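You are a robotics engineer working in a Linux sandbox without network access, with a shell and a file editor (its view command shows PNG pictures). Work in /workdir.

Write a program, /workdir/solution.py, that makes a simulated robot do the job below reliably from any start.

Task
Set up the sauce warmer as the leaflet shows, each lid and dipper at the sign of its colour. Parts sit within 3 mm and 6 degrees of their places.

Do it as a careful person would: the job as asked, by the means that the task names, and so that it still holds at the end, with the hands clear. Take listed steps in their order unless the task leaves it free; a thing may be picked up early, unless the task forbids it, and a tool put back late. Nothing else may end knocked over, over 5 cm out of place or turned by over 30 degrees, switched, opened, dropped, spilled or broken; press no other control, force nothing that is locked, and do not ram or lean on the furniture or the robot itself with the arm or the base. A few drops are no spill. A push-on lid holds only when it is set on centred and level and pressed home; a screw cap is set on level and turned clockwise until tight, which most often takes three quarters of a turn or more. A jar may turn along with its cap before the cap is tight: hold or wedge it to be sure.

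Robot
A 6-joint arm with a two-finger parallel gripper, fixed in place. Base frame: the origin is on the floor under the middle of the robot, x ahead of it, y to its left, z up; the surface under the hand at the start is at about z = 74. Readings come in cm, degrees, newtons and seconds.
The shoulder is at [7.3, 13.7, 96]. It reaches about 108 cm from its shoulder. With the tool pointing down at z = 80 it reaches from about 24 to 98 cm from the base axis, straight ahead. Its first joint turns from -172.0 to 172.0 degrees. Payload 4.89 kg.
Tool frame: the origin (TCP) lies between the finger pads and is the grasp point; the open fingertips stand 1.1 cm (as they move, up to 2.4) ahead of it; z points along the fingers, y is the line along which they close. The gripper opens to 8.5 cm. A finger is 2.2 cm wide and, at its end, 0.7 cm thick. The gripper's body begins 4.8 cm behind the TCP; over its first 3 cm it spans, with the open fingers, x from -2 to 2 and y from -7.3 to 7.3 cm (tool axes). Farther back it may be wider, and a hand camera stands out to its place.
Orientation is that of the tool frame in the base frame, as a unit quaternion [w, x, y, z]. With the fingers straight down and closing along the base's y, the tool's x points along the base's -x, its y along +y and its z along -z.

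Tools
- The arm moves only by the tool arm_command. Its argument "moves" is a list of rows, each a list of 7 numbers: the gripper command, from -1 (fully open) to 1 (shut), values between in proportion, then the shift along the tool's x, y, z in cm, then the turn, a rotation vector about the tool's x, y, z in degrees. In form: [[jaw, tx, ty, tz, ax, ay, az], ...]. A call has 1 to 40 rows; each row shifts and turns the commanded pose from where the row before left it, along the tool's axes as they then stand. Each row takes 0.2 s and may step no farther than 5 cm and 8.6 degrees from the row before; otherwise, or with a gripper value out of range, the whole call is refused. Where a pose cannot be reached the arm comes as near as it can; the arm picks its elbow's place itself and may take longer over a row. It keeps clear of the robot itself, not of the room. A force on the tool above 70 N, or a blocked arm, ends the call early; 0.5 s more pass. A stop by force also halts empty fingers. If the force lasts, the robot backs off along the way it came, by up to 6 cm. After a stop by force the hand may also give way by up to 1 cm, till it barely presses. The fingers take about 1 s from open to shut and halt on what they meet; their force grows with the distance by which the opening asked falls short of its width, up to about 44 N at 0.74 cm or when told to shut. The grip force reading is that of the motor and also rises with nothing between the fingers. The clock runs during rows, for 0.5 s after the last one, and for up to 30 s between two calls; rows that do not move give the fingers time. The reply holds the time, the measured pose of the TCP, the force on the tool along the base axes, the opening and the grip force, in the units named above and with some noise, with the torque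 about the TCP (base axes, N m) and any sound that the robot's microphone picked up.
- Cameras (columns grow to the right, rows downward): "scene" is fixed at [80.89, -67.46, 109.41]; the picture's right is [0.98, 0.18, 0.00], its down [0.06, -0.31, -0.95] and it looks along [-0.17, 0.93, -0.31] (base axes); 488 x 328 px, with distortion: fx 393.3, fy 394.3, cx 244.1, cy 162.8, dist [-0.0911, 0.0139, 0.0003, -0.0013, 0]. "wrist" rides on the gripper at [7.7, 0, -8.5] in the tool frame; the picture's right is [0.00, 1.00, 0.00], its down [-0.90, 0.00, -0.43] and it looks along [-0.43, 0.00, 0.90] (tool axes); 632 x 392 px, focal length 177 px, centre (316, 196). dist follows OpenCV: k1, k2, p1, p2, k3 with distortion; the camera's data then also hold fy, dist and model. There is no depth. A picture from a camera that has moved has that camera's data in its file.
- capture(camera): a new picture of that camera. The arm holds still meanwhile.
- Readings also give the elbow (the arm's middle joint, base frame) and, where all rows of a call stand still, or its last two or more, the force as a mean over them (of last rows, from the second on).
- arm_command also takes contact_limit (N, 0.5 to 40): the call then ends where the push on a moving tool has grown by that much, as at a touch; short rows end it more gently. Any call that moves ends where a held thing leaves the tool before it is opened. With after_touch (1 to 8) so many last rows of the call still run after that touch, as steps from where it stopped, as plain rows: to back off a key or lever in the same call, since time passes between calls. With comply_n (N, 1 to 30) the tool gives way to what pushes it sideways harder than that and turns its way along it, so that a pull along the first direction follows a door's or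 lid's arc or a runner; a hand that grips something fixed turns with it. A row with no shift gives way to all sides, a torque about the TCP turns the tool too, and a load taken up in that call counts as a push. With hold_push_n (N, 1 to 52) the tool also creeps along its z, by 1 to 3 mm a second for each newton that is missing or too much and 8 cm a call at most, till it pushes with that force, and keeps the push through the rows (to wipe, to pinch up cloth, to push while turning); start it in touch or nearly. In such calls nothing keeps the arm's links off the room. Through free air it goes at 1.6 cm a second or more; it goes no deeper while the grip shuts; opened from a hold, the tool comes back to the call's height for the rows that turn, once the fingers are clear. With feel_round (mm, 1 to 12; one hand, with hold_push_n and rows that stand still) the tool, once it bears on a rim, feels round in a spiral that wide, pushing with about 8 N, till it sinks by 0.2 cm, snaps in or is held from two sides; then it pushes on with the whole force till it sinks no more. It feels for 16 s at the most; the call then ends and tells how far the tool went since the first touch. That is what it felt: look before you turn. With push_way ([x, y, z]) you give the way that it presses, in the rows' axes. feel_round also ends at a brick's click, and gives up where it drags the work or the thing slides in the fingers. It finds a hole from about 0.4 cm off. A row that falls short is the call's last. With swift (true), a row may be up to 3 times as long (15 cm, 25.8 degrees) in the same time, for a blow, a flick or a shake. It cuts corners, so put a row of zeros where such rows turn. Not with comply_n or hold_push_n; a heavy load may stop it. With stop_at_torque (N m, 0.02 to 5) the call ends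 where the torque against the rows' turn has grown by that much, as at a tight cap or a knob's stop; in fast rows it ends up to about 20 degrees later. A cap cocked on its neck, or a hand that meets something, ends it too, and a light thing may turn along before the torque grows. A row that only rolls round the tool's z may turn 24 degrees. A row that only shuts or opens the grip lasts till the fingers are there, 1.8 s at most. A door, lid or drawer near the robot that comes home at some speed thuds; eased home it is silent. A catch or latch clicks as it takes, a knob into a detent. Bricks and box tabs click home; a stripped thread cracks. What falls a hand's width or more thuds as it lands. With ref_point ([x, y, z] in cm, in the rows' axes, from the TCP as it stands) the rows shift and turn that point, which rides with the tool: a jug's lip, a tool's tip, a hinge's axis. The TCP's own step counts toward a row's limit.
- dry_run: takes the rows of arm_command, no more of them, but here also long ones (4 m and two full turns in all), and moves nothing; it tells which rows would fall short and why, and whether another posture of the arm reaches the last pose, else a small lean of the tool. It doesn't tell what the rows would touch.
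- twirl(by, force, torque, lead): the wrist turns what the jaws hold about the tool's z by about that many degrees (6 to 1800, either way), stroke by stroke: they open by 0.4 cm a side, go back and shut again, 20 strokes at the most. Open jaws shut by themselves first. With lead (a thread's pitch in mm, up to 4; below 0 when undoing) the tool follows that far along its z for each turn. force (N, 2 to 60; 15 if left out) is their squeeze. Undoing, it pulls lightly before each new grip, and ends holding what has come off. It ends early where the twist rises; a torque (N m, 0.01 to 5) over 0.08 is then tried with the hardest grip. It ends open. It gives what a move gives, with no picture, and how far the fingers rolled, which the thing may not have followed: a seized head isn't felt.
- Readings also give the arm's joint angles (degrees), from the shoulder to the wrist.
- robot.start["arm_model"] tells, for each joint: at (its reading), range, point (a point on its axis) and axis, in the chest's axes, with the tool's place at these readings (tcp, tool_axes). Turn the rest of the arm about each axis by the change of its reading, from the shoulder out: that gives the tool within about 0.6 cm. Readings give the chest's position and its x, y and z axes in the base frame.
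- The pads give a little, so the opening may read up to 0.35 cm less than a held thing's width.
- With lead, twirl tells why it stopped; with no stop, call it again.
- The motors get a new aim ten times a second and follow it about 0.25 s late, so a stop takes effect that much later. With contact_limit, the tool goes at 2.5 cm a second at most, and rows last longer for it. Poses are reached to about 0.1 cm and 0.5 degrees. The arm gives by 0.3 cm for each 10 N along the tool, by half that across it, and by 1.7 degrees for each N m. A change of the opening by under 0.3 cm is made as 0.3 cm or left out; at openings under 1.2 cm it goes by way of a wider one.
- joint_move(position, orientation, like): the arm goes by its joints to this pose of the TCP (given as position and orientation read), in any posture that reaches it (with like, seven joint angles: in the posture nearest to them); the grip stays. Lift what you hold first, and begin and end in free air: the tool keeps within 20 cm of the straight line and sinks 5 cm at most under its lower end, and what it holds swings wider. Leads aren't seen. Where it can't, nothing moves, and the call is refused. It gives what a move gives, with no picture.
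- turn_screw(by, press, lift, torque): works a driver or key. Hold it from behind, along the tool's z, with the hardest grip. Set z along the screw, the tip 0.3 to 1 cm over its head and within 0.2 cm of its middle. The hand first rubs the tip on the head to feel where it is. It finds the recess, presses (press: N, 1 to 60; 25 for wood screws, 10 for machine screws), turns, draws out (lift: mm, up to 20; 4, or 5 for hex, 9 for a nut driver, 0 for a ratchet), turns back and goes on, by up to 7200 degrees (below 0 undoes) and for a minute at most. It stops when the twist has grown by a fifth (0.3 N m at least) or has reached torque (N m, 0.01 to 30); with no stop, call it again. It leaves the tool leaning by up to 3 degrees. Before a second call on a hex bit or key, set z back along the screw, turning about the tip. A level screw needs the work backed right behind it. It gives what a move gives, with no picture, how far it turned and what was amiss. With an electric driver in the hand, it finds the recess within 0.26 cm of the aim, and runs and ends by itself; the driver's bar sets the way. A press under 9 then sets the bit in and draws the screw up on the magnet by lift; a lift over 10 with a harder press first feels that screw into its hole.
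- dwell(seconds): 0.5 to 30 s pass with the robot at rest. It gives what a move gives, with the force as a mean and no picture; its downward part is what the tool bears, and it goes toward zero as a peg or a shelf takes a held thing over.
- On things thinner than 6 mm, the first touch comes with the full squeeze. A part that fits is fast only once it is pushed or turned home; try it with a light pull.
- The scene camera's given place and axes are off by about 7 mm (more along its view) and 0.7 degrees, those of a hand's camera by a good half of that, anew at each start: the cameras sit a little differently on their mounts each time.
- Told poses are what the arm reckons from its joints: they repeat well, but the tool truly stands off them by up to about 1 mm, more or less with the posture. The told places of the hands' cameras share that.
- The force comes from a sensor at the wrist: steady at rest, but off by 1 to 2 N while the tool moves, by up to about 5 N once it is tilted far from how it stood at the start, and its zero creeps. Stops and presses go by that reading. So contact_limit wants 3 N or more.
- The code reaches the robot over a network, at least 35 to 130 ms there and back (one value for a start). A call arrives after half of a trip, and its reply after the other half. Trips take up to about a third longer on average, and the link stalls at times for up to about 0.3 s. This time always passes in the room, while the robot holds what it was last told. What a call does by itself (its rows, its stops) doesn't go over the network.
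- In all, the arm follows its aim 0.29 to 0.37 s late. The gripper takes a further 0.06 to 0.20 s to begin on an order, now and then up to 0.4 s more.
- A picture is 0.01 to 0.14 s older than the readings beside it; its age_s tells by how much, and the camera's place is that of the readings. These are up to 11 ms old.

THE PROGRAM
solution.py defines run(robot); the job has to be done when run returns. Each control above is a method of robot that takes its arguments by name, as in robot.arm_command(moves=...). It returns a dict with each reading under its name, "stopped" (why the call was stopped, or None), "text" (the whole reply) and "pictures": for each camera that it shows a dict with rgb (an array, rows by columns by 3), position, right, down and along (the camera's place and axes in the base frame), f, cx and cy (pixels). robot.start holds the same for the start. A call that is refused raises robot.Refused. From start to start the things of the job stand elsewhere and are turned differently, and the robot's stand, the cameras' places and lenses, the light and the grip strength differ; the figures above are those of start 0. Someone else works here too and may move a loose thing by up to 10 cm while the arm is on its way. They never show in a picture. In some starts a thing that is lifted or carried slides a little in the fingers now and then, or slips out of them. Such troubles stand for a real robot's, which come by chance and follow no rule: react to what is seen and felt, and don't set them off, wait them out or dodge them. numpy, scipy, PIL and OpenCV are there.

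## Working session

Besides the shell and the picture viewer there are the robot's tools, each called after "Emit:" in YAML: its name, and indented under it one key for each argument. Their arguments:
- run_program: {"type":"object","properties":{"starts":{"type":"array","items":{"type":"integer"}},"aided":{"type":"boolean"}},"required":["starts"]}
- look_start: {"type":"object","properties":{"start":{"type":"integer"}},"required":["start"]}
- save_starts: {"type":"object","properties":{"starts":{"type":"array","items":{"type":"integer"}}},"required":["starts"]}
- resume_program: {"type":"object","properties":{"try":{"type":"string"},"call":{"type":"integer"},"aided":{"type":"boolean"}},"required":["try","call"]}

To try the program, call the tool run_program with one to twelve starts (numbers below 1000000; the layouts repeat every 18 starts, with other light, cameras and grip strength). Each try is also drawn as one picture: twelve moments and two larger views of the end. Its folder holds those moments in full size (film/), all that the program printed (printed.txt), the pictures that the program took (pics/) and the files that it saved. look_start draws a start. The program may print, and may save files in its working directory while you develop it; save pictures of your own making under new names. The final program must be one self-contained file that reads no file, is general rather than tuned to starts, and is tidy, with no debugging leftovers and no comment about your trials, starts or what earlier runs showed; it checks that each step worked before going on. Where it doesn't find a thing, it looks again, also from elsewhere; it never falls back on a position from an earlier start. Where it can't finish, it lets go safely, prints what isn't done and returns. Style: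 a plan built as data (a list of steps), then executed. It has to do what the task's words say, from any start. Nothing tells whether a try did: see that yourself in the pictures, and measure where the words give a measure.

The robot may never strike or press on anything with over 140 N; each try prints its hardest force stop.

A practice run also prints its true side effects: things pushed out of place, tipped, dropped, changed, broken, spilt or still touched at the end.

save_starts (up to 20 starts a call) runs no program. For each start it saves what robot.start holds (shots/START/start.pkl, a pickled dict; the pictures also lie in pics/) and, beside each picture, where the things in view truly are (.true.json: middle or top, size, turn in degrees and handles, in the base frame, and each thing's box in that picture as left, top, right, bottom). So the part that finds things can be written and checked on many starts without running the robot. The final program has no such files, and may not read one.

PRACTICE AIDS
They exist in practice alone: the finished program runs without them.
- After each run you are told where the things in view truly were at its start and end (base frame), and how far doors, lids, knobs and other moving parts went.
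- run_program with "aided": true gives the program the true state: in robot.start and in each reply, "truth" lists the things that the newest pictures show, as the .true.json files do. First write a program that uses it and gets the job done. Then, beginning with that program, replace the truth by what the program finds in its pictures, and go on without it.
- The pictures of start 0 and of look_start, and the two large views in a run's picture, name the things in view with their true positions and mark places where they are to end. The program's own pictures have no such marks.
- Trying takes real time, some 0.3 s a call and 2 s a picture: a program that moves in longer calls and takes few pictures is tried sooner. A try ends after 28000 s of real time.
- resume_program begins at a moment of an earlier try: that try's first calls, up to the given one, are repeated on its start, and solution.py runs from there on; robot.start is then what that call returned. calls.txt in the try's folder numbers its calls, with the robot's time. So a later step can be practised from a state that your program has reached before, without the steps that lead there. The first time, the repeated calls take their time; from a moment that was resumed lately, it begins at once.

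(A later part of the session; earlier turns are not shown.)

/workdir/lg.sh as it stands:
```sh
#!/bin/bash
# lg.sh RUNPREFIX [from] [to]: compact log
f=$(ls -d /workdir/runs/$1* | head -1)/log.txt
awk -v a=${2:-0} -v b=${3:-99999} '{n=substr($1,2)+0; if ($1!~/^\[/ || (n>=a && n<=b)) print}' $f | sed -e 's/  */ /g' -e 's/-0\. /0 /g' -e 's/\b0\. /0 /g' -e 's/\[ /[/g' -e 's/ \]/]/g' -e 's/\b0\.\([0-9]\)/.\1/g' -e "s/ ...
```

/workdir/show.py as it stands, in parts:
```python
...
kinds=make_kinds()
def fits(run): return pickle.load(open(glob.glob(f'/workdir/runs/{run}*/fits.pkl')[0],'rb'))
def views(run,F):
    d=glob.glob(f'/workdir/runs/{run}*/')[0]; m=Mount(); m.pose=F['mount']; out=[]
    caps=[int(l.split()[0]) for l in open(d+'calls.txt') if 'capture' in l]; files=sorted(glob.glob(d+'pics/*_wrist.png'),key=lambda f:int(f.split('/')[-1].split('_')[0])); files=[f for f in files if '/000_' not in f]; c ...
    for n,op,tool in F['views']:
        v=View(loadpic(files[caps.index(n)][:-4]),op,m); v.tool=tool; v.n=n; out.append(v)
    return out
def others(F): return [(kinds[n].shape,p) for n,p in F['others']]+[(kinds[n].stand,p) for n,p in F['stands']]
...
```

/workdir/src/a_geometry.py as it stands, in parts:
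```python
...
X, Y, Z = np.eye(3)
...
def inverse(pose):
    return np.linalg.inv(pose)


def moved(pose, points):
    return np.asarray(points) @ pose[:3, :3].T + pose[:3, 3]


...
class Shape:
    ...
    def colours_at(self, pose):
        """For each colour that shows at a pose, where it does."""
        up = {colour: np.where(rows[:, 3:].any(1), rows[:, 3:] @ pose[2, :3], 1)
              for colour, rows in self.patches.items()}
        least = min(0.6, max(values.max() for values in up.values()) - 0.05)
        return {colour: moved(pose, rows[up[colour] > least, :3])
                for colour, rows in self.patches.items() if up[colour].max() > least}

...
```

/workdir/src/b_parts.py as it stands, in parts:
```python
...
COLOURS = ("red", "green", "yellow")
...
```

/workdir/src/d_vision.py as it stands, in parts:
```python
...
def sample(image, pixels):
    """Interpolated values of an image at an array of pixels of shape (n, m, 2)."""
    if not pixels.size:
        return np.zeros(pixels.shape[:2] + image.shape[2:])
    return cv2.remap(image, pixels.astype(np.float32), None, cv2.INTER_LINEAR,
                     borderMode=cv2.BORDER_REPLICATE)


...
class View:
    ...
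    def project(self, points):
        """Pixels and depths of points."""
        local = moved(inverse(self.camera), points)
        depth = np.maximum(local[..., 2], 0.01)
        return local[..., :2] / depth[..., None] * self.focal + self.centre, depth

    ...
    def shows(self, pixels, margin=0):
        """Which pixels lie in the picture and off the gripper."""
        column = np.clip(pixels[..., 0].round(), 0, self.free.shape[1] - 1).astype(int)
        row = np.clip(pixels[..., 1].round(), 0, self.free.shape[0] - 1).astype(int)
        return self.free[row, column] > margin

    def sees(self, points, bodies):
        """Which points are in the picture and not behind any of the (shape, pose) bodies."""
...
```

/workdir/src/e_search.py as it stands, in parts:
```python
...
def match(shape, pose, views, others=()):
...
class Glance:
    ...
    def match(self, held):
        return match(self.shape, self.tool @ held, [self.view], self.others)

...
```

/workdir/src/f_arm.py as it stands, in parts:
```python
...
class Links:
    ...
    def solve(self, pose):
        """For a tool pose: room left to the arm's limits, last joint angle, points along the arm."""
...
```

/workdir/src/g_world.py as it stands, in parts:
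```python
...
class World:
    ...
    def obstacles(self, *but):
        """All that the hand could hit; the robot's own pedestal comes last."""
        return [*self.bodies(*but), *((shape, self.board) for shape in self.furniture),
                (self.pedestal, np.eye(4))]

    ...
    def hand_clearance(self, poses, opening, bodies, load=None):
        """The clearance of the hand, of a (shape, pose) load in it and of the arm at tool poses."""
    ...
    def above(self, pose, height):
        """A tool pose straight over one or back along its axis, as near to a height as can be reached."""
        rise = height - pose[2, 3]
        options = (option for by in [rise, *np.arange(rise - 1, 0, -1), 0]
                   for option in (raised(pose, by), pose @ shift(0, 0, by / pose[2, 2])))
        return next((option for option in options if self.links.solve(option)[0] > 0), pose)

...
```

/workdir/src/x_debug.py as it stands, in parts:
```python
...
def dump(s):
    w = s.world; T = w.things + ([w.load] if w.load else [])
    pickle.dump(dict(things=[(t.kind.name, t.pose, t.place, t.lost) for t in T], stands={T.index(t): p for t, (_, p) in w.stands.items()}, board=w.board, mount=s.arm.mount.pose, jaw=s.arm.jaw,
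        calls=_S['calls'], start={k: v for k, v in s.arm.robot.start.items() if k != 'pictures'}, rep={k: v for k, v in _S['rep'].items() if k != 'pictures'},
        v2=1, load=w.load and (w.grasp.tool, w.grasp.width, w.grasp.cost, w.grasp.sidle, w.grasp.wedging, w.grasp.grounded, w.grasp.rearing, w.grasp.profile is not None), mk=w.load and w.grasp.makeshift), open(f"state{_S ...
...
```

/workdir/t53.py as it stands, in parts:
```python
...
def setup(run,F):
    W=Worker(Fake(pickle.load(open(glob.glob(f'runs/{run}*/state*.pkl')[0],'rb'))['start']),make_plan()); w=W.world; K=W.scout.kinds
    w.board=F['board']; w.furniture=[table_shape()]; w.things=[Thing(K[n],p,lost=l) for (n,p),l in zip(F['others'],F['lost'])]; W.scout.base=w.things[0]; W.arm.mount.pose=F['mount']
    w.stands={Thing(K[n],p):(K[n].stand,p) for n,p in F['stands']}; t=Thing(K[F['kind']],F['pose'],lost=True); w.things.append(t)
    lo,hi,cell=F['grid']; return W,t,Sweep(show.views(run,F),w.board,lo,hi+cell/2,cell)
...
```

```bash
cd /workdir; ./lg.sh 052_start36 | grep -v " hold \|DRY\|SITS.*True\|home True" | cut -c1-230; echo; ./lg.sh 052_start39 | grep -A40 "red sign: pick" | cut -c1-200
```

```text
[51] search yellow dipper 2 [] 2s
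[51] board [50.88 24.8 75.07] -44.6 mount [-.23 .23 -.11] [.05 .03 -.22] base [50.81 28.66 75.07] [0 0 -0.]
[51] left candle: pick at [-3.2 -11.7 1.1] tilt 0 cost 1.1 w4.38 lean 0/0 clr 1.5/.9 hid .0
[59] TROUBLE the fingers did not close on it as they should [-3.2 -11.6 9.5]
[71] search candle 7 ['e0.70 c1.0 s2.9', 'e0.43 c1.0 s1.8'] 1s
[71] cands ['e0.70 c1.0 s2.9 [5.9 -12.9 1.1] t0', 'e0.43 c1.0 s1.8 [10.4 -19.8 1.9] t93']
[80] search candle 7 ['e0.66 c1.0 s1.6'] 1s
[80] cands ['e0.63 c1.0 s2.6 [5.8 -12.8 1.1] t0', 'e0.66 c1.0 s1.6 [5.8 -12.9 1.2] t176']
[80] examine candle True e0.63 c1.0 s2.6 [-.08 .04 0] [0 0 -14.7] | true [-.09 -.09 -.06] tilt 0
[80] found again candle [-3.2 -11.6 1.1] -> [5.8 -12.8 1.1] tilt 0
[80] left candle: pick at [5.8 -12.8 1.1] tilt 0 cost 1.3 w4.38 lean 0/0 clr 1.6/.9 hid .0
[99] middle candle: pick at [26.5 -18.5 .8] tilt 17 cost 1.4 w4.38 lean 17/0 clr 1.7/.9 hid .0
[116] right candle: pick at [6. -18.4 .8] tilt 18 cost 1.8 w4.38 lean 18/0 clr 1.7/.9 hid .0
[120] refit candle True e0.45 c1.0 s0.8 [.05 .01 -.01] [0 .1 0]
[129] no slide after all
[133] SLID w4.35 e0.67 c1.0 s0.7 [-.01 -.01 .03] [.3 -2.2 0] | true [-.08 .02 -.07] tilt 2
[138] left panel: pick at [20.8 -2. 4.6] tilt 0 cost .1 w0.5 lean 0/0 clr 3.0/3.0 hid .0
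[159] right panel: pick at [20.8 10.8 4.6] tilt 0 cost .1 w0.5 lean 0/0 clr 2.7/3.0 hid .0
[180] top plate: pick at [-25.5 0 1.7] tilt 0 cost 3.1 w1.45 lean 43/43 clr .7/3.0 hid .3
[189] SLID w1.35 e0.91 c1.0 s0.2 [.01 -.12 .46] [-.6 -.1 .1] 
[192] refit panel True e0.00 c1.0 s0.0 [0 0 0.] [0 0 0.]
[194] refit panel True e0.00 c1.0 s0.0 [0 0 0.] [0 0 -0.]
[202] refit plate True e0.85 c1.0 s0.3 [-.07 .02 -.09] [.3 0 .3]
[202] left pot: pick at [-42.2 10.3 2.6] tilt 0 cost .1 w8.3 lean 0/0 clr 3.0/2.0 hid .0
[206] refit pot True e0.79 c1.0 s0.5 [-.13 -.06 0] [-.1 .1 0]
[220] middle pot: pick at [-38.8 0 2.6] tilt 0 cost .0 w8.3 lean 0/0 clr 3.0/2.3 hid .0
[238] right pot: pick at [-44.9 -10.8 2.4] tilt 18 cost .4 w8.3 lean 18/0 clr 3.0/2.0 hid .0
[259] refit pot True e0.72 c1.0 s0.5 [-.06 -.16 -.01] [-.4 0 0]
[259] yellow lid: pick at [45.1 -.6 1.2] tilt 14 cost .9 w2.2 lean 14/0 clr 1.5/.8 hid .2
[278] green lid: pick at [45.1 11.6 1.2] tilt 14 cost 1.5 w2.2 lean 3/12 clr 1.1/.8 hid .2
[285] CMD {} stopped in row 10: the held thing left the tool| []
[285] TROUBLE it slipped out of the fingers [45.3 11.7 7.]
[299] search green lid 7 ['e0.80 c1.0 s2.1'] 3s
[299] cands ['e0.80 c1.0 s2.1 [45.7 11.4 1.1] t13']
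[308] cands ['e0.80 c1.0 s1.7 [45.7 11.4 1.1] t13']
[308] examine green lid True e0.80 c1.0 s1.7 [.01 .01 -.03] [0 .1 0] | true [-.06 -.07 0] tilt 13
[308] found again green lid [45. 11.7 4.9] -> [45.7 11.4 1.1] tilt 13
[330] green lid: pick at [45.7 11.4 1.1] tilt 13 cost 1.4 w2.2 lean 3/12 clr 1.6/1.1 hid .2
[343] refit pot True e0.77 c1.0 s0.1 [-.02 .14 0] [-.2 0 0]
[351] red lid: pick at [45.1 -14.7 1.2] tilt 14 cost .9 w2.2 lean 14/0 clr 1.3/.9 hid .2
[355] refit red lid True e0.74 c1.0 s0.5 [-.06 .08 -.01] [.2 .2 -.3]
[368] refit red lid True e0.71 c1.0 s0.5 [-.04 .1 -.02] [.1 -.3 0]
[368] yellow dipper: pick at [30.7 27.3 .9] tilt 88 cost 2.5 w3.6 lean 3/20 clr 1.3/1.3 hid .0
[391] search yellow dipper 20 [] 5s
[391] search yellow dipper 0 [] 0s
[391] cands ['e0.40 c1.0 s1.5 [-40. 0 1.2] t95']
[391] examine yellow dipper False e0.25 c0.4 s1.5 [0 0 -0.] [0 0 -0.] | true [.66 .11 -.08] tilt 88
[391] TROUBLE it did not stay as it was put down [-36.9 .3 17.8]
[403] search yellow dipper 20 ['e0.40 c0.8 s1.7'] 5s
[403] search yellow dipper 0 [] 0s
[403] cands ['e0.40 c0.8 s1.7 [-40. .1 1.2] t96']
[412] search yellow dipper 20 [] 3s
[412] search yellow dipper 0 [] 0s
[412] cands []
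[412] examine yellow dipper False e0.29 c0.6 s1.6 [0 0 -0.] [0 0 0.] | true [-.33 .14 .67] tilt 88
[424] search yellow dipper 20 [] 8s
[424] search yellow dipper 0 [] 0s
[424] cands []
[436] search yellow dipper 20 [] 18s
[436] search yellow dipper 0 [] 0s
[436] cands []
[436] TROUBLE the yellow dipper is not to be seen any more [-65.9 22. 29.2]
[448] search yellow dipper 20 ['e0.64 c0.6 s1.8'] 5s
[448] search yellow dipper 0 [] 0s
[448] cands ['e0.65 c0.6 s1.7 [-39.5 -.1 1.8] t89', 'e0.48 c0.8 s1.9 [-39.9 -.1 1.8] t89', 'e0.64 c0.6 s1.8 [-39.5 -.1 1.8] t88']
[457] search yellow dipper 20 [] 4s
[457] search yellow dipper 0 [] 0s
[457] cands []
[457] examine yellow dipper False e0.64 c0.4 s1.5 [0 0 0.] [0 0 0.] | true [.11 -.02 0] tilt 88
[466] search yellow dipper 20 [] 4s
[466] search yellow dipper 0 [] 0s
[466] cands []
[466] examine yellow dipper False e0.45 c0.6 s1.6 [0 0 -0.] [0 0 0.] | true [-.26 0 .07] tilt 88
[478] search yellow dipper 20 [] 9s
[478] search yellow dipper 0 [] 0s
[478] cands ['e0.42 c0.8 s6.2 [-39.6 -.1 1.8] t92']
[487] search yellow dipper 20 [] 5s
[487] search yellow dipper 0 [] 0s
[487] cands ['e0.65 c0.5 s1.5 [-39.5 -.1 1.9] t88']
[487] examine yellow dipper True e0.65 c0.5 s1.5 [-.15 -.07 0] [1.6 -7. -36.9] | true [.13 -.01 -.05] tilt 88
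[487] found again yellow dipper [-39. 0 1.9] -> [-39.5 -.1 1.9] tilt 88
[487] yellow dipper: pick at [-39.5 -.1 1.9] tilt 88 cost 4.9 w3.6 lean 49/40 clr .6/.9 hid .0
[510] search yellow dipper 20 ['e0.67 c0.9 s1.1'] 3s
[510] cands ['e0.67 c0.9 s1.1 [-36.1 -10.1 6.9] t0', 'e0.67 c0.9 s1.1 [-36.1 -10.1 7.] t0', 'e0.67 c0.9 s1.1 [-36.1 -10.1 7.] t0']
[510] examine yellow dipper True e0.67 c0.9 s1.1 [.12 .24 .05] [-.4 .1 11.] | true [-.03 -.01 0] tilt 0
[510] yellow dipper: pick at [-36.1 -10.1 6.9] tilt 0 cost .2 w1.2 lean 0/0 clr 3.0/3.0 hid .0
[521] refit base True e0.70 c1.0 s0.1 [-.11 -.06 0] [0 0 -0.]
[527] green dipper: pick at [30.4 -2.3 7.] tilt 0 cost .4 w1.2 lean 0/0 clr 3.0/3.0 hid .0
[540] SLID w1.19 e0.69 c1.0 s0.3 [-.17 -.09 .48] [.4 -.8 -.1] | true [.06 -.01 .41] tilt 0
[551] refit base True e0.72 c1.0 s0.1 [.05 -.13 0] [0 0 .4]
[551] red dipper: pick at [30.4 6.6 7.] tilt 0 cost .2 w1.6 lean 0/0 clr 3.0/3.0 hid .0
[561] SLID w1.59 e0.72 c1.0 s0.3 [-.09 -.01 .29] [.1 0 -.2] | true [.05 -.04 .21] tilt 1
[564] refit base True e0.64 c1.0 s0.2 [-.07 -.1 0] [0 0 -.1]
[574] yellow sign: pick at [29. -12.5 2.2] tilt 0 cost 3.0 w5.2 lean 12/12 clr 1.3/.7 hid .0
[585] refit base True e0.75 c1.0 s0.3 [.07 .11 0] [0 0 .1]
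[590] home False [-.03 0 1.1] stopped
[595] home False [-.01 .05 1.] stopped
[596] CMD {'hold_push_n': 8, 'feel_round': 3} stopped in row 3: it sank and bears again, or is held from two sides| ['the tool went since the first touch: [.08, -.1, .02]
[600] green sign: pick at [29. -7. 2.2] tilt 0 cost 2.8 w5.2 lean 12/12 clr 1.3/.8 hid .0
[617] red sign: pick at [20. -12.5 2.2] tilt 0 cost 3.1 w5.2 lean 24/24 clr 1.1/.9 hid .0
[621] refit red sign True e0.72 c1.0 s0.3 [-.02 .14 0] [-.1 0 .7]
[630] SLID w5.21 e0.84 c1.0 s0.3 [-1.31 0 -.09] [0 -15.1 .1] | true [-.07 .55 .45] tilt 2
[637] refit red sign True e0.40 c1.0 s0.3 [-.02 -.09 -.01] [.3 -.1 .3]
[659] refit green lid True e0.64 c1.0 s3.8 [.04 -.02 -.1] [0 -.4 0]
[659] refit green dipper True e0.71 c1.0 s1.9 [.08 0 -.01] [.1 -.4 1.6]
[659] refit red sign False e0.22 c0.6 s1.5 [0 0 0.] [0 0 0.]
[668] search red sign 3 [] 0s
[668] search red sign 30 ['e0.67 c1.0 s1.5', 'e0.39 c1.0 s1.4'] 21s
[668] cands ['e0.67 c1.0 s1.5 [-11.9 9.2 2.8] t73', 'e0.39 c1.0 s1.4 [-11.4 11. 4.3] t147']
[668] examine red sign True e0.67 c1.0 s1.5 [.41 1.78 -1.22] [72.4 .7 -.7] | true [-.07 .1 -.04] tilt 70 inbase [9.38 -5.91 2.8]
[668] SITS red sign False [.43 1.71 -1.21] [72.8 1. -.1] | true [-.07 .1 -.04] tilt 70 inbase [9.38 -5.91 2.8]
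[668] red sign: pick at [-11.9 9.2 2.8] tilt 73 cost 6.5 w5.2 lean 38/35 clr .5/2.4 hid .0
[675] SIDESTEP [2.13 2.11 0]
[682] SLID w5.21 e0.69 c1.0 s0.5 [-.5 -.02 .31] [.2 -7.7 0] | true [-.14 .27 0] tilt 8
[694] cands ['e0.84 c1.0 s1.8 [-38.9 -.2 2.2] t0']
[694] examine red sign True e0.84 c1.0 s1.8 [0 -.26 .07] [0 0 -1.1] | true [-.02 -.04 -.06] tilt 0
[694] red sign: pick at [-38.9 -.2 2.2] tilt 0 cost 3.8 w5.2 lean 24/24 clr 2.0/.7 hid .0
[733] refit red sign True e0.76 c1.0 s1.6 [.03 .09 -.04] [.2 .2 .7]
[735] END 1726s real, cpu 323s, clock 1537.9

[437] red sign: pick at [20. -12.5 2.2] tilt 0 cost 2.3 w5.2 lean 12/12 clr 1.3/.8 hid .0
[441] refit red sign True e0.46 c1.0 s0.4 [-.04 .12 -.01] [-.1 0 -.1]
[445] SLID w5.20 e0.65 c1.0 s0.4 [-.29 -.06 .05] [.5 -3.1 0] | true [0 .15 -.24] tilt 0
[450] SLID w5.20 e0.60 c1.0 s0.4 [.23 .01 -.05] [.1 2.9 -.6] | true [-.09 .25 -.31] tilt 3
[454] no slide after all
[454] hold w5.20 e0.60 c1.0 s0.4 [0 0 0.] [0 0 0.] | true [-.07 .25 -.26] tilt 0
[456] home False [0 -.05 1.1] stopped
[458] hold w5.20 e0.62 c1.0 s0.4 [0 0 0.] [0 0 0.] | true [0 .26 -.25] tilt 1
[460] hold w5.20 e0.59 c1.0 s0.4 [0 0 0.] [0 0 -0.] | true [-.03 .29 -.31] tilt 1
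[465] home False [-.02 -.07 1.04] stopped
[466] CMD {'hold_push_n': 8, 'feel_round': 3} None | ['the tool went since the first touch: [-.27, -.01, -.16]']
[469] SLID w5.20 e0.39 c1.0 s0.3 [-.5 -.01 -.08] [0 -5.1 .5] | true [-.07 .09 -.34] tilt 1
[469] home False [-.13 .13 .61] no stop
[473] SLID w5.20 e0.34 c1.0 s0.4 [.43 -.02 -.03] [.3 4.8 -.9] | true [-.04 .34 -.22] tilt 1
[473] refit base True e0.46 c1.0 s0.2 [-.06 -.11 0] [0 0 -.2]
[477] no slide after all
[477] hold w5.20 e0.55 c1.0 s0.4 [0 0 0.] [0 0 -0.] | true [-.12 .32 -.32] tilt 2
[477] refit base True e0.45 c1.0 s0.2 [-.02 0 0] [0 0 0.]
[482] home False [.07 .04 1.29] stopped
[483] CMD {'hold_push_n': 8, 'feel_round': 3} stopped in row 3: it sank and bears again, or is held from two sides| ['the tool went since the first touch: [.02, .29, -.79
[484] hold w5.20 e0.35 c1.0 s0.3 [0 0 0.] [0 0 0.] | true [-.04 .15 -.26] tilt 9
[484] home False [-.03 .28 .52] stopped
[488] SLID w5.20 e0.57 c1.0 s0.4 [.53 .01 -.29] [-.1 7.5 .1] | true [-.03 .44 -.46] tilt 9
[490] hold w5.20 e0.55 c1.0 s0.4 [0 0 0.] [0 0 0.] | true [-.09 .5 -.34] tilt 2
[495] home False [.09 -.01 1.33] stopped
[496] CMD {'hold_push_n': 8, 'feel_round': 3} stopped in row 3: it sank and bears again, or is held from two sides| ['the tool went since the first touch: [-.33, -.07, -1
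[499] no slide after all
[499] hold w5.20 e0.55 c1.0 s0.4 [0 0 0.] [0 0 0.] | true [-.09 .53 -.29] tilt 1
[499] home False [-.06 -.28 1.54] no stop
[500] TROUBLE it does not go into its seat [8.8 -2. 8.3]
[505] SLID w5.20 e0.52 c1.0 s0.4 [-.22 -.09 -.06] [.8 -2.6 -.1] | true [-.1 .44 -.46] tilt 2
[517] search red sign 3 ['e0.63 c1.0 s1.8'] 1s
[517] cands ['e0.63 c1.0 s1.8 [8.9 -9.8 2.2] t0', 'e0.63 c1.0 s1.8 [8.9 -9.8 2.2] t0']
[517] examine red sign True e0.63 c1.0 s1.8 [.09 -.2 -.3] [.5 0 -179.6] | true [-.12 .1 -.25] tilt 0
[517] red sign: pick at [8.9 -9.8 2.2] tilt 0 cost 3.2 w5.2 lean 24/24 clr 1.2/.7 hid .0
[525] hold w5.20 e0.78 c1.0 s0.4 [-.01 -.07 0] [.3 -1. .9] | true [-.12 .11 -.2] tilt 0
[530] SLID w5.20 e0.54 c1.0 s0.2 [-.98 0 -.98] [-.1 -17. .1] | true [.04 .68 -.59] tilt 1
[532] hold w5.20 e0.51 c1.0 s0.2 [0 0 0.] [0 0 0.] | true [.04 .8 -.37] tilt 18
[532] refit base False e0.40 c0.7 s0.1 [0 0 0.] [0 0 0.]
[532] TROUBLE not where it was: base [8.8 -1.6 7.2]
[544] search base 1 ['e0.51 c1.0 s0.6'] 5s
[544] search base 0 [] 0s
[544] cands ['e0.51 c1.0 s0.6 [0 6.5 2.] t0', 'e0.50 c1.0 s0.6 [0 6.5 2.] t0']
[553] search base 1 ['e0.50 c1.0 s0.4'] 2s
[553] search base 0 [] 0s
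[553] cands ['e0.50 c1.0 s0.4 [.1 6.5 2.] t0', 'e0.48 c1.0 s0.5 [.1 6.5 2.] t0']
[553] examine base True e0.49 c1.0 s0.5 [.08 -.06 0] [0 0 -.1] | true [-.25 .12 -.24] tilt 0
[553] found again base [-.1 6.5 2.] -> [.1 6.5 2.] tilt 0
[554] hold w5.20 e0.21 c1.0 s0.2 [0 0 0.] [0 0 -0.] | true [.12 .01 -.84] tilt 39
[558] hold w5.20 e0.49 c1.0 s0.2 [0 0 0.] [0 0 0.] | true [.02 .79 -.31] tilt 18
[560] hold w5.20 e0.34 c1.0 s0.2 [0 0 0.] [0 0 0.] | true [.02 .81 -.36] tilt 18
[560] refit base True e0.48 c0.7 s0.1 [0 -.05 0] [0 0 -.5]
[563] home True [.02 0 .05] stopped
[566] refit red sign False e0.17 c1.0 s0.3 [0 0 0.] [0 0 -0.]
[575] search red sign 3 [] 0s
[575] search red sign 30 ['e0.61 c1.0 s1.9', 'e0.33 c1.0 s2.0'] 20s
[575] cands ['e0.62 c1.0 s2.0 [9.3 .2 2.8] t68', 'e0.33 c1.0 s2.0 [9. -1.3 5.3] t171']
[575] examine red sign True e0.62 c1.0 s2.0 [.27 1.62 -1.22] [67.5 -3.1 -1.7] | true [-.12 .18 -.13] tilt 69 inbase [9.34 -6.22 2.9]
[575] SITS red sign False [.34 1.6 -1.22] [67.5 -3.1 -1.7] | true [-.12 .18 -.13] tilt 69 inbase [9.34 -6.22 2.9]
[575] red sign: pick at [9.3 .2 2.8] tilt 68 cost 7.1 w5.2 lean 33/35 clr .4/1.7 hid .0
[582] SIDESTEP [-2.12 -2.12 0]
[586] SLID w5.20 e0.63 c1.0 s0.2 [-.12 -.01 -.38] [0 .4 0] | true [.02 .53 -.21] tilt 71
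[589] hold w5.20 e0.44 c1.0 s0.2 [0 0 0.] [0 0 -0.] | true [-.06 .05 -.54] tilt 3
[591] hold w5.20 e0.54 c1.0 s0.2 [0 0 0.] [0 0 -0.] | true [-.06 .05 -.47] tilt 3
[592] home False [-.03 -.02 1.49] stopped
[594] hold w5.20 e0.66 c1.0 s0.2 [0 0 0.] [0 0 -0.] | true [-.02 .06 -.57] tilt 3
[596] hold w5.20 e0.63 c1.0 s0.2 [0 0 0.] [0 0 -0.] | true [-.04 .07 -.47] tilt 3
[597] home False [.03 -.02 1.47] stopped
[598] CMD {'hold_push_n': 8, 'feel_round': 3} stopped in row 3: it sank and bears again, or is held from two sides| ['the tool went since the first touch: [.06, .25, -1.2
[599] hold w5.20 e0.48 c1.0 s0.2 [0 0 0.] [0 0 -0.] | true [0 .06 -.5] tilt 4
[599] home True [-.04 .24 .25] stopped
[602] SITS red sign True [0 .07 0] [-.2 0 0] | true [-.11 .21 -.24] tilt 0 inbase [8.97 -7.86 4.]
[624] refit yellow lid True e0.54 c1.0 s3.6 [.07 .07 -.12] [0 .1 0]
[624] SITS yellow lid True [.11 .08 -.13] [.2 -.1 0] | true [-.06 .1 -.18] tilt 0 inbase [-9.05 -1.02 11.6]
[624] refit green lid True e0.55 c1.0 s3.7 [.13 .03 -.1] [-.1 0 0]
[624] SITS green lid True [.06 .03 -.13] [-.3 -.5 0] | true [-.02 .18 -.18] tilt 0 inbase [.14 -.85 11.6]
[624] SITS red lid True [.06 -.07 -.03] [1.2 -2. .1] | true [-.02 .16 -.18] tilt 2 inbase [9.12 -1.03 11.7]
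[624] SITS yellow dipper True [.03 -.07 -.02] [.2 -.7 -1.4] | true [-.05 .2 -.2] tilt 0 inbase [-8.86 6.55 8.8]
[624] SITS green dipper True [.11 .03 -.01] [-.2 .3 2.2] | true [-.14 .2 -.21] tilt 0 inbase [.12 6.65 8.8]
[624] refit red dipper True e0.48 c1.0 s2.1 [.08 -.13 -.01] [-.5 .3 3.1]
[624] SITS red dipper True [.07 -.12 -.01] [-.1 -.2 2.8] | true [-.12 .16 -.21] tilt 0 inbase [9.1 6.46 8.8]
[624] SITS yellow sign True [.07 .01 .02] [-1.1 .2 -1.4] | true [-.18 .2 -.27] tilt 0 inbase [-8.96 -7.73 4.]
[624] SITS green sign True [-.04 .02 -.01] [-.3 0 .9] | true [-.09 .15 -.24] tilt 0 inbase [.02 -7.78 4.]
[624] SITS red sign True [.1 .06 -.04] [.6 .6 -.8] | true [-.05 .18 -.21] tilt 0 inbase [9. -7.82 4.]
[626] END 1643s real, cpu 219s, clock 1276.6
```

```bash
cd /workdir; ./lg.sh 052_start42 | grep -A16 "right panel: pick" | cut -c1-260; cat show.py; cat t68.py; cat t64.py
```

```text
[128] right panel: pick at [20.8 -2. 4.6] tilt 0 cost .1 w0.5 lean 0/0 clr 1.5/3.0 hid .0
[132] refit panel True e0.39 c1.0 s0.1 [-.01 0 0] [0 0 .2]
[135] CMD {} stopped in row 12: the held thing left the tool| []
[135] TROUBLE it slipped out of the fingers [20.8 -2. 12.9]
[149] search panel 3 ['e0.47 c1.0 s1.4'] 1s
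[149] search panel 30 ['e0.49 c1.0 s0.4', 'e0.47 c1.0 s1.4', 'e0.45 c1.0 s0.4', 'e0.44 c1.0 s0.3'] 40s
[149] cands ['e0.47 c1.0 s1.4 [20.8 -2. 4.6] t0', 'e0.47 c1.0 s1.4 [20.8 -2. 4.6] t0', 'e0.47 c1.0 s1.4 [20.8 -2. 4.6] t0']
[158] search panel 3 ['e0.63 c1.0 s1.0'] 1s
[158] cands ['e0.63 c1.0 s1.0 [20.7 -2. 4.6] t0', 'e0.63 c1.0 s1.0 [20.7 -2. 4.6] t0']
[158] examine panel True e0.63 c1.0 s1.0 [-.07 -.03 0] [0 0 .1] 
[158] found again panel [20.8 -2. 8.6] -> [20.7 -2. 4.6] tilt 0
[158] Traceback (most recent call last):
 File "solution.py", line 2486, in run
 try: _run(_Robot(robot, pickle.load(open('/workdir/' + _RES, 'rb'))['start'] if _RES else robot.start))
 ~~~~^^^^^^^^^^^^^^^^^^^^^^^^^^^^^^^^^^^^^^^^^^^^^^^^^^^^^^^^^^^^^^^^^^^^^^^^^^^^^^^^^^^^^^^^^^^^^^
 File "solution.py", line 2315, in run
 worker.build()
# show.py RUN idx...|tag=.. : overlays of the logged fits
from dev import *
kinds=make_kinds()
def fits(run): return pickle.load(open(glob.glob(f'/workdir/runs/{run}*/fits.pkl')[0],'rb'))
def views(run,F):
    d=glob.glob(f'/workdir/runs/{run}*/')[0]; m=Mount(); m.pose=F['mount']; out=[]
    caps=[int(l.split()[0]) for l in open(d+'calls.txt') if 'capture' in l]; files=sorted(glob.glob(d+'pics/*_wrist.png'),key=lambda f:int(f.split('/')[-1].split('_')[0])); files=[f for f in files if '/000_' not in f]; caps=caps[-len(files):]
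    for n,op,tool in F['views']:
        v=View(loadpic(files[caps.index(n)][:-4]),op,m); v.tool=tool; v.n=n; out.append(v)
    return out
def others(F): return [(kinds[n].shape,p) for n,p in F['others']]+[(kinds[n].stand,p) for n,p in F['stands']]
if __name__=='__main__':
    run=sys.argv[1]; A=fits(run); ims=[]
    for a in sys.argv[2:]:
        n,_,kind=a.partition(':')
        for F in [F for F in A if F['views'][-1][0]==int(n) and (kind in F['kind'])][:1]:
            v=views(run,F)[-1]; im=overlay(v,[(kinds[F['kind']].shape,F['pose'])],pad=25,size=(500,400)); cv2.putText(im,f"{n} {F['tag']} {F['kind']}",(3,14),0,.5,(0,255,255),1); ims.append(im)
    grid(ims,min(3,len(ims)))
# t68.py RUN call tag : all views of a logged fit
from show import *
run,n,tag=sys.argv[1:4]; F=[F for F in fits(run) if F['views'][-1][0]==int(n) and F['tag']==tag and (len(sys.argv)<5 or sys.argv[4] in F['kind'])][-1]
grid([overlay(v,[(kinds[F['kind']].shape,F['pose'])],pad=22,size=(480,360)) for v in views(run,F)[-6:]],3)
# t64.py RUN call... : hold events, before (cyan) and after (magenta)
from show import *
run=sys.argv[1]; A=[F for F in fits(run) if F['tag']=='hold']; ims=[]
for a in sys.argv[2:]:
    F=[F for F in A if F['views'][-1][0]==int(a)][0]; v=views(run,F)[-1]; sh=kinds[F['kind']].shape
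    pts=[v.project(moved(p,v.edges_of(sh,p,[])[0]))[0] for p in (F['before'],F['pose'])]; uv=np.vstack(pts)
    l,t=np.maximum(uv.min(0)-22,0).astype(int); r,b=(uv.max(0)+22).astype(int); im=v.rgb[t:b,l:r,::-1]; s=min(380/im.shape[1],560/im.shape[0])
    im=cv2.resize((255*(im/255.)**.7).astype(np.uint8),None,fx=s,fy=s,interpolation=cv2.INTER_CUBIC)
    for P,c in zip(pts,((255,255,0),(255,0,255))):
        for u in P: cv2.circle(im,tuple(int(x) for x in ((u-[l,t]+.5)*s-.5).round()),1,c,-1)
    o=np.zeros((560,380,3),np.uint8); h,w=im[:560,:380].shape[:2]; o[:h,:w]=im[:h,:w]; cv2.putText(o,a,(3,14),0,.5,(0,255,255),1); ims.append(o)
grid(ims,min(4,len(ims)))
```

```bash
cd /workdir; cat src/f_arm.py; cat > t74.py <<'E'
from t53 import *
run='052_start42'
F=[F for F in show.fits(run) if F['tag']=='cand'][-1]
W,t,sw=setup(run,F); w=W.world; t.lost=False; t.pose=[F for F in show.fits(run) if F['tag']=='exam'][-1]['pose']
tool=F['views'][-1][2]; op=F['views'][-1][1]
print(tool, moved(inverse(w.board),tool[:3,3]), op, w.links.solve(tool)[:2], w.hand_clearance([tool],op,w.obstacles()))
for h in range(0,30,3):
    p=w.above(tool,tool[2,3]+h); print(h,p[:3,3],w.links.solve(p)[:2],w.hand_clearance([p],op,w.obstacles()))
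E
python3 t74.py
```

```text
# --------------------------------------------------------------------------------------- arm

class Trouble(Exception):
    """Something did not go as planned; the step may be tried again."""

    weight = 1      # it uses up so many of the step's attempts


class Gone(Trouble):
    """A long search for a thing was in vain."""

    weight = 6


class BadHold(Trouble):
    """The part in the hand has to be put down and taken anew."""


class Missing(Trouble):
    """Things are not where they were thought to be."""

    def __init__(self, things, reason=None):
        super().__init__(reason or "not where it was: " + ", ".join(thing.kind.name for thing in things))
        self.things = things


def tool_pose(position, yaw, lean=(0, 0, 0)):
    """The tool pointing down, its camera behind it as seen along yaw, then leaned by a turn."""
    return shift(position) @ spin(lean) @ spin(yaw * Z) @ spin(180 * Y)


def yaw_and_lean(pose):
    lean = swing(-Z, pose[:3, 2])
    return heading(spin(-lean) @ pose @ spin(-180 * Y)), lean


def line(start, goal, step=3.0):
    """Poses along a straight move, a step apart at most."""
    offset, turn = goal[:3, 3] - start[:3, 3], spin_of(goal @ inverse(start))
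    count = int(max(norm(offset) / step, norm(turn) / min(8.0, 4 * step))) + 1
    return [nudged(start, offset * k / count, turn * k / count) for k in range(1, count + 1)]


class Links:
    """The arm's inverse kinematics in the posture it starts in: elbow up, wrist outward."""

    MAST = (-5.0, -14.0)        # stands on the pedestal, behind the arm
    # for angles of the first joint, how far the upper arm can lean back before it nears the mast
    LEAN_BACK = (-5, 20, 30, 42, 72, 100, 115), (50, 37, 23, 16, 14.5, 5, 0)

    def __init__(self, start):
        model = start["arm_model"]
        point, axis = np.array(model["point"]) + start["chest position"], np.array(model["axis"])
        sideways, tcp = axis[1], np.add(model["tcp"], start["chest position"])

        def in_plane(vector):
            return norm(vector - sideways * (vector @ sideways))
        self.shoulder = point[0]
        self.upper, self.fore = in_plane(point[3] - point[1]), in_plane(point[4] - point[3])
        self.offset = (point[5] - point[0]) @ sideways
        self.hand = (tcp - point[5]) @ axis[6]
        self.knuckle = in_plane(tcp - self.hand * axis[6] - point[5])

    def solve(self, pose):
        """For a tool pose: room left to the arm's limits, last joint angle, points along the arm."""
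        along = pose[:3, 2]
        wrist = pose[:3, 3] - self.hand * along - self.shoulder
        turn = np.arctan2(wrist[1], wrist[0]) - np.arcsin(min(1, self.offset / np.hypot(*wrist[:2])))
        out, sideways = np.array([np.cos(turn), np.sin(turn), 0]), np.array([-np.sin(turn), np.cos(turn), 0])
        back = unit(cross(sideways, along))
        joint = wrist + self.knuckle * back
        forearm_end = joint - self.offset * sideways
        span = norm(forearm_end)
        roll = np.degrees(np.arctan2(cross(back, pose[:3, 0]) @ along, back @ pose[:3, 0]))
        foot = (self.upper ** 2 - self.fore ** 2 + span ** 2) / (2 * span)
        elbow = unit(forearm_end) * foot + cross(unit(forearm_end), sideways) * np.sqrt(
            max(self.upper ** 2 - foot ** 2, 0))
        points = self.shoulder + [wrist, (wrist + joint) / 2, joint, (joint + forearm_end) / 2,
                                  *(forearm_end + np.outer(np.arange(6) / 5, elbow - forearm_end))]
        lean_back = np.degrees(np.arctan2(-elbow @ out, elbow[2]))
        room = min(self.upper + self.fore - 1.0 - span, span - 15.0, forearm_end @ out - 5.0,
                   (168 - abs(roll)) / 3, (60 - abs(angle_between(sideways, along) - 90)) / 3,
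                   norm(points[:8, :2] - self.MAST).min() - 12.0,
                   (np.interp(np.degrees(turn), *self.LEAN_BACK) - lean_back) / 2)
        return room, roll, points


class Arm:
    """The robot's controls in terms of poses, and its latest readings."""

    def __init__(self, robot):
        self.robot, self.links, self.mount = robot, Links(robot.start), Mount()
        self.jaw = -1.0
        self.note(robot.start)

    def note(self, reply):
        w, x, y, z = reply["orientation"]
        self.pose = shift(reply["position"])
        self.pose[:3, :3] = Rotation.from_quat([x, y, z, w]).as_matrix()
        self.opening, self.force = reply["gripper_width"], np.array(reply["ft_force"])
        self.stopped = reply["stopped"] or ("out of reach" if "out of reach" in reply["text"] else None)

    def rows(self, poses):
        steps = [inverse(a) @ b for a, b in itertools.pairwise([self.pose, *poses])]
        return [[self.jaw, *step[:3, 3].tolist(), *spin_of(step).tolist()] for step in steps]

    def can_follow(self, route, then):
        """Whether the arm can go along a route, and then on to up to ten poses."""
        some = route[::-(len(route) // 30 + 1)][::-1]
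        return "fall short" not in self.robot.dry_run(moves=self.rows([*some, *then]))["text"]

    def follow(self, poses, **options):
        """Goes through poses that lie a row apart. Tells whether it got through without a stop."""
        rows = self.rows(poses)
        for start in range(0, len(rows), 40):
            self.note(self.robot.arm_command(moves=rows[start:start + 40], **options))
            if self.stopped:
                return False
        return True

    def glide(self, *legs, **options):
        """Goes straight from goal to goal, each given with its step. Tells whether it got through."""
        poses = [self.pose]
        for goal, step in legs:
            poses += [*line(poses[-1], goal, step), goal]
        return self.follow(poses[1:], **options)

    def settle(self, goal, points):
        """Goes to a pose near by, again and again till some points of the tool are well in line."""
        for _ in range(4):
            if norm((moved(self.pose, points) - moved(goal, points)) * (1, 1, 0.3)).max() < 0.06:
                break
            if not self.glide((goal, 0.5)):
                raise Trouble(f"the arm was stopped: {self.stopped}")

    def set_opening(self, opening):
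        self.jaw = float(np.clip(1 - 2 * opening / FULL_OPENING, -1, 1))
        self.follow([self.pose, self.pose])

    def look(self):
        picture = self.robot.capture(camera="wrist")["pictures"]["wrist"]
        return View(picture, self.opening, self.mount)


[[ 0.79 -0.57 -0.21 68.45]
 [-0.55 -0.82  0.15 -9.84]
 [-0.26 -0.   -0.97 94.63]
 [ 0.    0.    0.    1.  ]] [22.76 -1.67 19.4 ] 1.68 (np.float64(-0.011242037499234433), np.float64(-168.0337261124977)) -1.0
0 [68.45 -9.84 94.63] (np.float64(-0.011242037499234433), np.float64(-168.0337261124977)) -1.0
3 [68.45 -9.84 94.63] (np.float64(-0.011242037499234433), np.float64(-168.0337261124977)) -1.0
6 [68.45 -9.84 94.63] (np.float64(-0.011242037499234433), np.float64(-168.0337261124977)) -1.0
9 [68.45 -9.84 94.63] (np.float64(-0.011242037499234433), np.float64(-168.0337261124977)) -1.0
12 [68.45 -9.84 94.63] (np.float64(-0.011242037499234433), np.float64(-168.0337261124977)) -1.0
15 [68.45 -9.84 94.63] (np.float64(-0.011242037499234433), np.float64(-168.0337261124977)) -1.0
18 [68.45 -9.84 94.63] (np.float64(-0.011242037499234433), np.float64(-168.0337261124977)) -1.0
21 [68.45 -9.84 94.63] (np.float64(-0.011242037499234433), np.float64(-168.0337261124977)) -1.0
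24 [68.45 -9.84 94.63] (np.float64(-0.011242037499234433), np.float64(-168.0337261124977)) -1.0
27 [68.45 -9.84 94.63] (np.float64(-0.011242037499234433), np.float64(-168.0337261124977)) -1.0
```

```bash
cd /workdir; cat src/d_vision.py; python3 t68.py 052_start36 487 exam
```

```text
# ------------------------------------------------------------------------------------ vision

HUES = {"red": (3, 13), "green": (118, 30), "yellow": (45, 7), "wood": (39, 7)}    # middle, half range


def ramp(values, zero, one):
    return np.clip((values - zero) / (one - zero), 0, 1)


def hue_fit(hue, colour, leeway=0):
    middle, half = HUES[colour]
    return ramp(abs(wrapped(hue - middle)) - half - leeway, 5, 0)


def sample(image, pixels):
    """Interpolated values of an image at an array of pixels of shape (n, m, 2)."""
    if not pixels.size:
        return np.zeros(pixels.shape[:2] + image.shape[2:])
    return cv2.remap(image, pixels.astype(np.float32), None, cv2.INTER_LINEAR,
                     borderMode=cv2.BORDER_REPLICATE)


def grain(tones):
    """The way across a picture's edges, as cosine and sine of twice its angle; both are 0 off the edges."""
    dx, dy = (cv2.Sobel(tones, -1, *order, scale=1 / 8) for order in ((1, 0), (0, 1)))
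    xx, yy, xy = (np.einsum("ijk,ijk->ij", a, b) for a, b in ((dx, dx), (dy, dy), (dx, dy)))
    return (xx - yy) / (xx + yy + 0.003), 2 * xy / (xx + yy + 0.003)


class Mount:
    """How the hand camera truly sits, as a pose in the frame of the camera as it is told."""

    def __init__(self):
        self.pose = np.eye(4)


class View:
    """One picture of the hand camera."""

    def __init__(self, picture, opening, mount):
        self.rgb, self.mount = picture["rgb"], mount
        self.focal, self.centre = picture["f"], np.array([picture["cx"], picture["cy"]]) - 0.5
        self.told = shift(picture["position"])
        axes = np.c_[picture["right"], picture["down"], picture["along"]]
        self.told[:3, :3] = Rotation.from_matrix(axes).as_matrix()
        self.free = self.mask_gripper(opening)
        self.carried = []       # the (shape, pose) in the fingers, which hides things in this view alone

    def mask_gripper(self, opening):
        mask = np.zeros(self.rgb.shape[:2], np.uint8)
        to_camera = inverse(CAMERA_IN_TOOL @ self.mount.pose)
        for outline, half in finger_blocks(opening):
            corners = moved(to_camera, [(x, y, z) for y, z in outline for x in (-half, half)])
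            pixels = corners[:, :2] / np.maximum(corners[:, 2:], 0.5) * self.focal + self.centre
            cv2.fillConvexPoly(mask, cv2.convexHull(np.int32(pixels.round())), 1)
        mask[[0, -1]] = mask[:, [0, -1]] = 1
        return ndimage.distance_transform_edt(mask == 0).astype(np.float32)

    @property
    def camera(self):
        return self.told @ self.mount.pose

    @property
    def eye(self):
        return self.camera[:3, 3]

    def tones(self):
        """The picture, smoothed, with edges in shade about as strong as edges in light."""
        smooth = cv2.GaussianBlur(self.rgb.astype(np.float32), (0, 0), 0.55)
        return np.log(smooth + 0.25 * np.median(smooth))

    def grain(self):
        return cv2.GaussianBlur(np.dstack(grain(self.tones)) * (self.free > 3)[..., None], (0, 0), 1.2)

    @property
    def hsv(self):
        """Hue, saturation and brightness, without the cast that shows on the grey gripper."""
        gripper = self.rgb[ndimage.binary_erosion(self.free == 0, iterations=8)].mean(0)
        balanced = np.float32(self.rgb * (gripper[1] / gripper / 255))
        return cv2.cvtColor(cv2.GaussianBlur(balanced, (0, 0), 0.7), cv2.COLOR_RGB2HSV)

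    def colours(self):
        """For each colour, how well each pixel fits it."""
        hue, strength, light = cv2.split(self.hsv)

        def hued(colour, *strengths):
            return hue_fit(hue, colour) * ramp(strength, *strengths) * ramp(light, 0.06, 0.12)
        grey = ramp(strength, 0.27, 0.17)
        return {"red": hued("red", 0.42, 0.55), "green": hued("green", 0.22, 0.35),
                "yellow": hued("yellow", 0.52, 0.64), "wood": hued("wood", 0.18, 0.26),
                "grey": grey, "white": grey * ramp(light / np.median(light), 0.9, 1.25)}

    def tinge(self, colour):
        """How well each pixel fits a colour that may be washed out by gloss."""
        hue, strength, _ = cv2.split(self.hsv)
        return hue_fit(hue, colour, leeway=7) * ramp(strength, 0.12, 0.22)

    def project(self, points):
        """Pixels and depths of points."""
        local = moved(inverse(self.camera), points)
        depth = np.maximum(local[..., 2], 0.01)
        return local[..., :2] / depth[..., None] * self.focal + self.centre, depth

    def directions(self, points, tangents):
        """The pixels of edge points, and the ways along and across their edges in the picture."""
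        pixels = self.project(points)[0]
        along = unit(self.project(points + 0.05 * tangents)[0] - pixels)
        return pixels, along, np.c_[-along[:, 1], along[:, 0]]

    def shows(self, pixels, margin=0):
        """Which pixels lie in the picture and off the gripper."""
        column = np.clip(pixels[..., 0].round(), 0, self.free.shape[1] - 1).astype(int)
        row = np.clip(pixels[..., 1].round(), 0, self.free.shape[0] - 1).astype(int)
        return self.free[row, column] > margin

    def sees(self, points, bodies):
        """Which points are in the picture and not behind any of the (shape, pose) bodies."""
        seen, eye = self.shows(self.project(points)[0]), self.eye
        ways = unit(points - eye)
        for shape, pose in [*bodies, *self.carried]:
            to_body = moved(pose, shape.middle) - eye
            near = seen & (norm(np.cross(ways, to_body)) < shape.radius)
            if near.any():
                to_shape = inverse(pose)
                seen[near] = ~shape.hides(moved(to_shape, points[near]), moved(to_shape, eye))
        return seen

    def edges_of(self, shape, pose, others):
        """The visible edge points of a shape and their tangents, in the shape's frame."""
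        points, tangents = shape.edges_from(moved(inverse(pose), self.eye))
        placed, turned = moved(pose, points), tangents @ pose[:3, :3].T
        pixels, _, across = self.directions(placed, turned)
        keep = norm(np.cross(unit(placed - self.eye), turned)) > 0.25
        keep &= self.shows(pixels + 3 * across) & self.shows(pixels - 3 * across)
        keep[keep] = self.sees(placed[keep], [(shape, pose), *others])
        _, apart = np.unique(pixels[keep] // 1.5 @ (1, 1000), return_index=True)
        return points[keep][apart], tangents[keep][apart]

    def measure(self, points, tangents, reach):
        """Looks across modelled edges for the picture's edges, as far as reach pixels.

        Gives for each point the offset found in pixels, how clear the edge is (0 to 1), and how
        fast the point's pixel crosses the edge when the point shifts along the base axes.
        """
        (pixels, along, across), depth = self.directions(points, tangents), self.project(points)[1]
        steps = np.arange(-round(2 * reach) - 2, round(2 * reach) + 3) / 2
        lines = pixels[:, None] + steps[:, None] * across[:, None]
        before, middle, after = (sample(self.tones, lines + side * along[:, None])
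                                 for side in (-1.2, 0, 1.2))
        profile = (before + middle + after) / 3
        slope = norm(profile[:, 2:] - profile[:, :-2])
        drift = norm(after - before)[:, 1:-1] / 2.4
        steps = steps[1:-1]
        peak = (slope[:, 1:-1] >= slope[:, 2:]) & (slope[:, 1:-1] > slope[:, :-2])
        clear = ramp(slope, 0.02, 0.1) * ramp(drift / (slope + 1e-6), 0.55, 0.25)
        merit = peak * (clear * np.sqrt(slope) * np.exp(-(steps / reach) ** 2))[:, 1:-1]
        rows, best = np.arange(len(points)), merit.argmax(1) + 1
        a, b, c = (slope[rows, best + k] for k in (-1, 0, 1))
        offset = steps[best] + 0.25 * np.clip((a - c) / np.minimum(a - 2 * b + c, -1e-9), -1, 1)
        rate = np.c_[across * self.focal, -(across * (pixels - self.centre)).sum(1)] / depth[:, None]
        return offset, clear[rows, best] * (merit.max(1) > 0), rate @ self.camera[:3, :3].T


def edge_equations(view, pose, pivot, edges, reach):
    """Weighted equations for a small shift and turn of a shape about a point of its own, from one view."""
    points = moved(pose, edges[0])
    offset, clear, rate = view.measure(points, edges[1] @ pose[:3, :3].T, reach)
    weight = np.sqrt(clear / (1 + (offset / (0.4 * reach)) ** 2))
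    rate = rate * weight[:, None]
    arms = points - moved(pose, pivot)
    return np.c_[rate, np.radians(np.cross(arms, rate))], offset * weight, points
```

View /workdir/v/a.png

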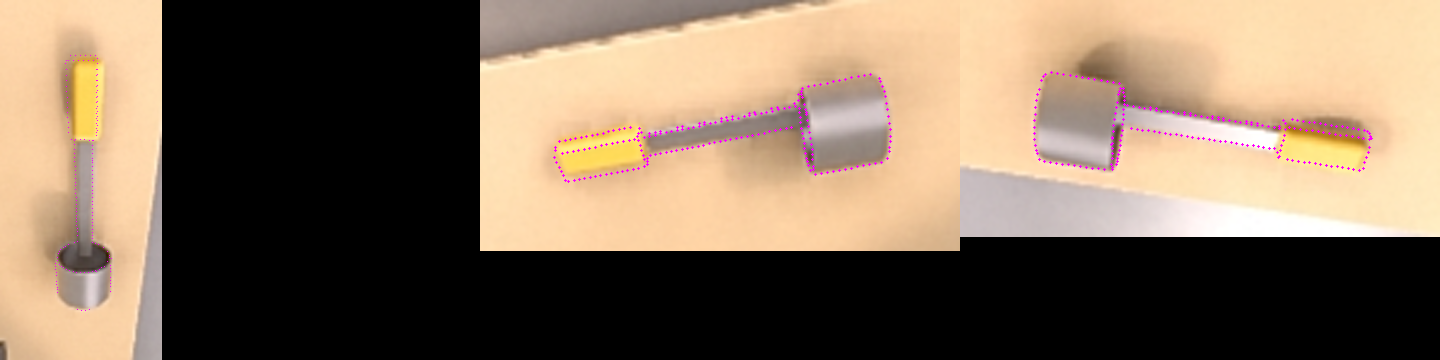

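```bash
cd /workdir; cat > t75.py <<'E'
# colour statistics of dyed patches and wood in logged fits
from show import *
import os
out=[]
for d in sorted(glob.glob('runs/0[345]*_start*/')):
    run=d.split('/')[1]
    if not os.path.exists(d+'fits.pkl') or int(run[:3])<33 or not os.path.exists(d+'pics'): continue
    try: A=fits(run)
    except Exception: continue
    A=[F for F in A if F['tag'] in('refit','exam') and F['kind'].split()[0] in COLOURS]
    rng=np.random.default_rng(0); Y=[F for F in A if 'yellow' in F['kind']]; O=[F for F in A if 'yellow' not in F['kind']]
    for F in [Y[i] for i in rng.permutation(len(Y))[:9]]+[O[i] for i in rng.permutation(len(O))[:6]]:
        F=dict(F,views=F['views'][-3:])
        try: V=views(run,F)
        except Exception: continue
        sh=kinds[F['kind']].shape; c=F['kind'].split()[0]
        if match(sh,F['pose'],V,others(F)).edges<.55: continue
        for v in V:
            hsv=v.hsv; P=sh.colours_at(F['pose'])[c]; P=P[v.sees(P,others(F))]
            if len(P): out+=[(run,c,*x) for x in sample(hsv,v.project(P)[0][None])[0]]
            B=moved(F['board'],np.c_[rng.uniform(-43,43,60),rng.uniform(-16,16,60),np.zeros(60)]); B=B[v.sees(B,others(F)+[(sh,F['pose'])])&v.shows(v.project(B)[0],5)]
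            if len(B): out+=[(run,'wood',*x) for x in sample(hsv,v.project(B)[0][None])[0][:12]]
pickle.dump(out,open('/tmp/col.pkl','wb')); print(len(out))
E
timeout 570 python3 t75.py; cat plot.py | head -30
```

```text
12245
import cv2,numpy as np
def scatter(x,y,c,xl,yl,cl,W=460,H=360):
    im=np.full((H,W,3),255,np.uint8); x0,x1,y0,y1=x.min(),x.max()+1e-6,y.min(),y.max()+1e-6
    px=lambda v:int(40+(v-x0)/(x1-x0)*(W-55)); py=lambda v:int(H-25-(v-y0)/(y1-y0)*(H-50))
    def ticks(a,b):
        st=[s for s in (.01,.02,.05,.1,.2,.5,1,2,5,10,20,50,100) if (b-a)/s<10][0]; return np.arange(np.ceil(a/st)*st,b,st)
    for t in ticks(x0,x1): cv2.line(im,(px(t),20),(px(t),H-22),(220,220,220)); cv2.putText(im,f'{t:.4g}',(px(t)-10,H-8),0,.4,(0,0,0))
    for t in ticks(y0,y1): cv2.line(im,(38,py(t)),(W,py(t)),(220,220,220)); cv2.putText(im,f'{t:.4g}',(2,py(t)+4),0,.4,(0,0,0))
    col=cv2.applyColorMap(np.uint8((c-c.min())/(np.ptp(c)+1e-9)*255)[:,None],cv2.COLORMAP_JET)[:,0]
    for a,b,k in zip(x,y,col): cv2.circle(im,(px(a),py(b)),2,tuple(map(int,k)),-1)
    cv2.putText(im,f'{yl} vs {xl}; colour {cl} {c.min():.3g}..{c.max():.3g}',(40,13),0,.45,(0,0,0)); return im
```

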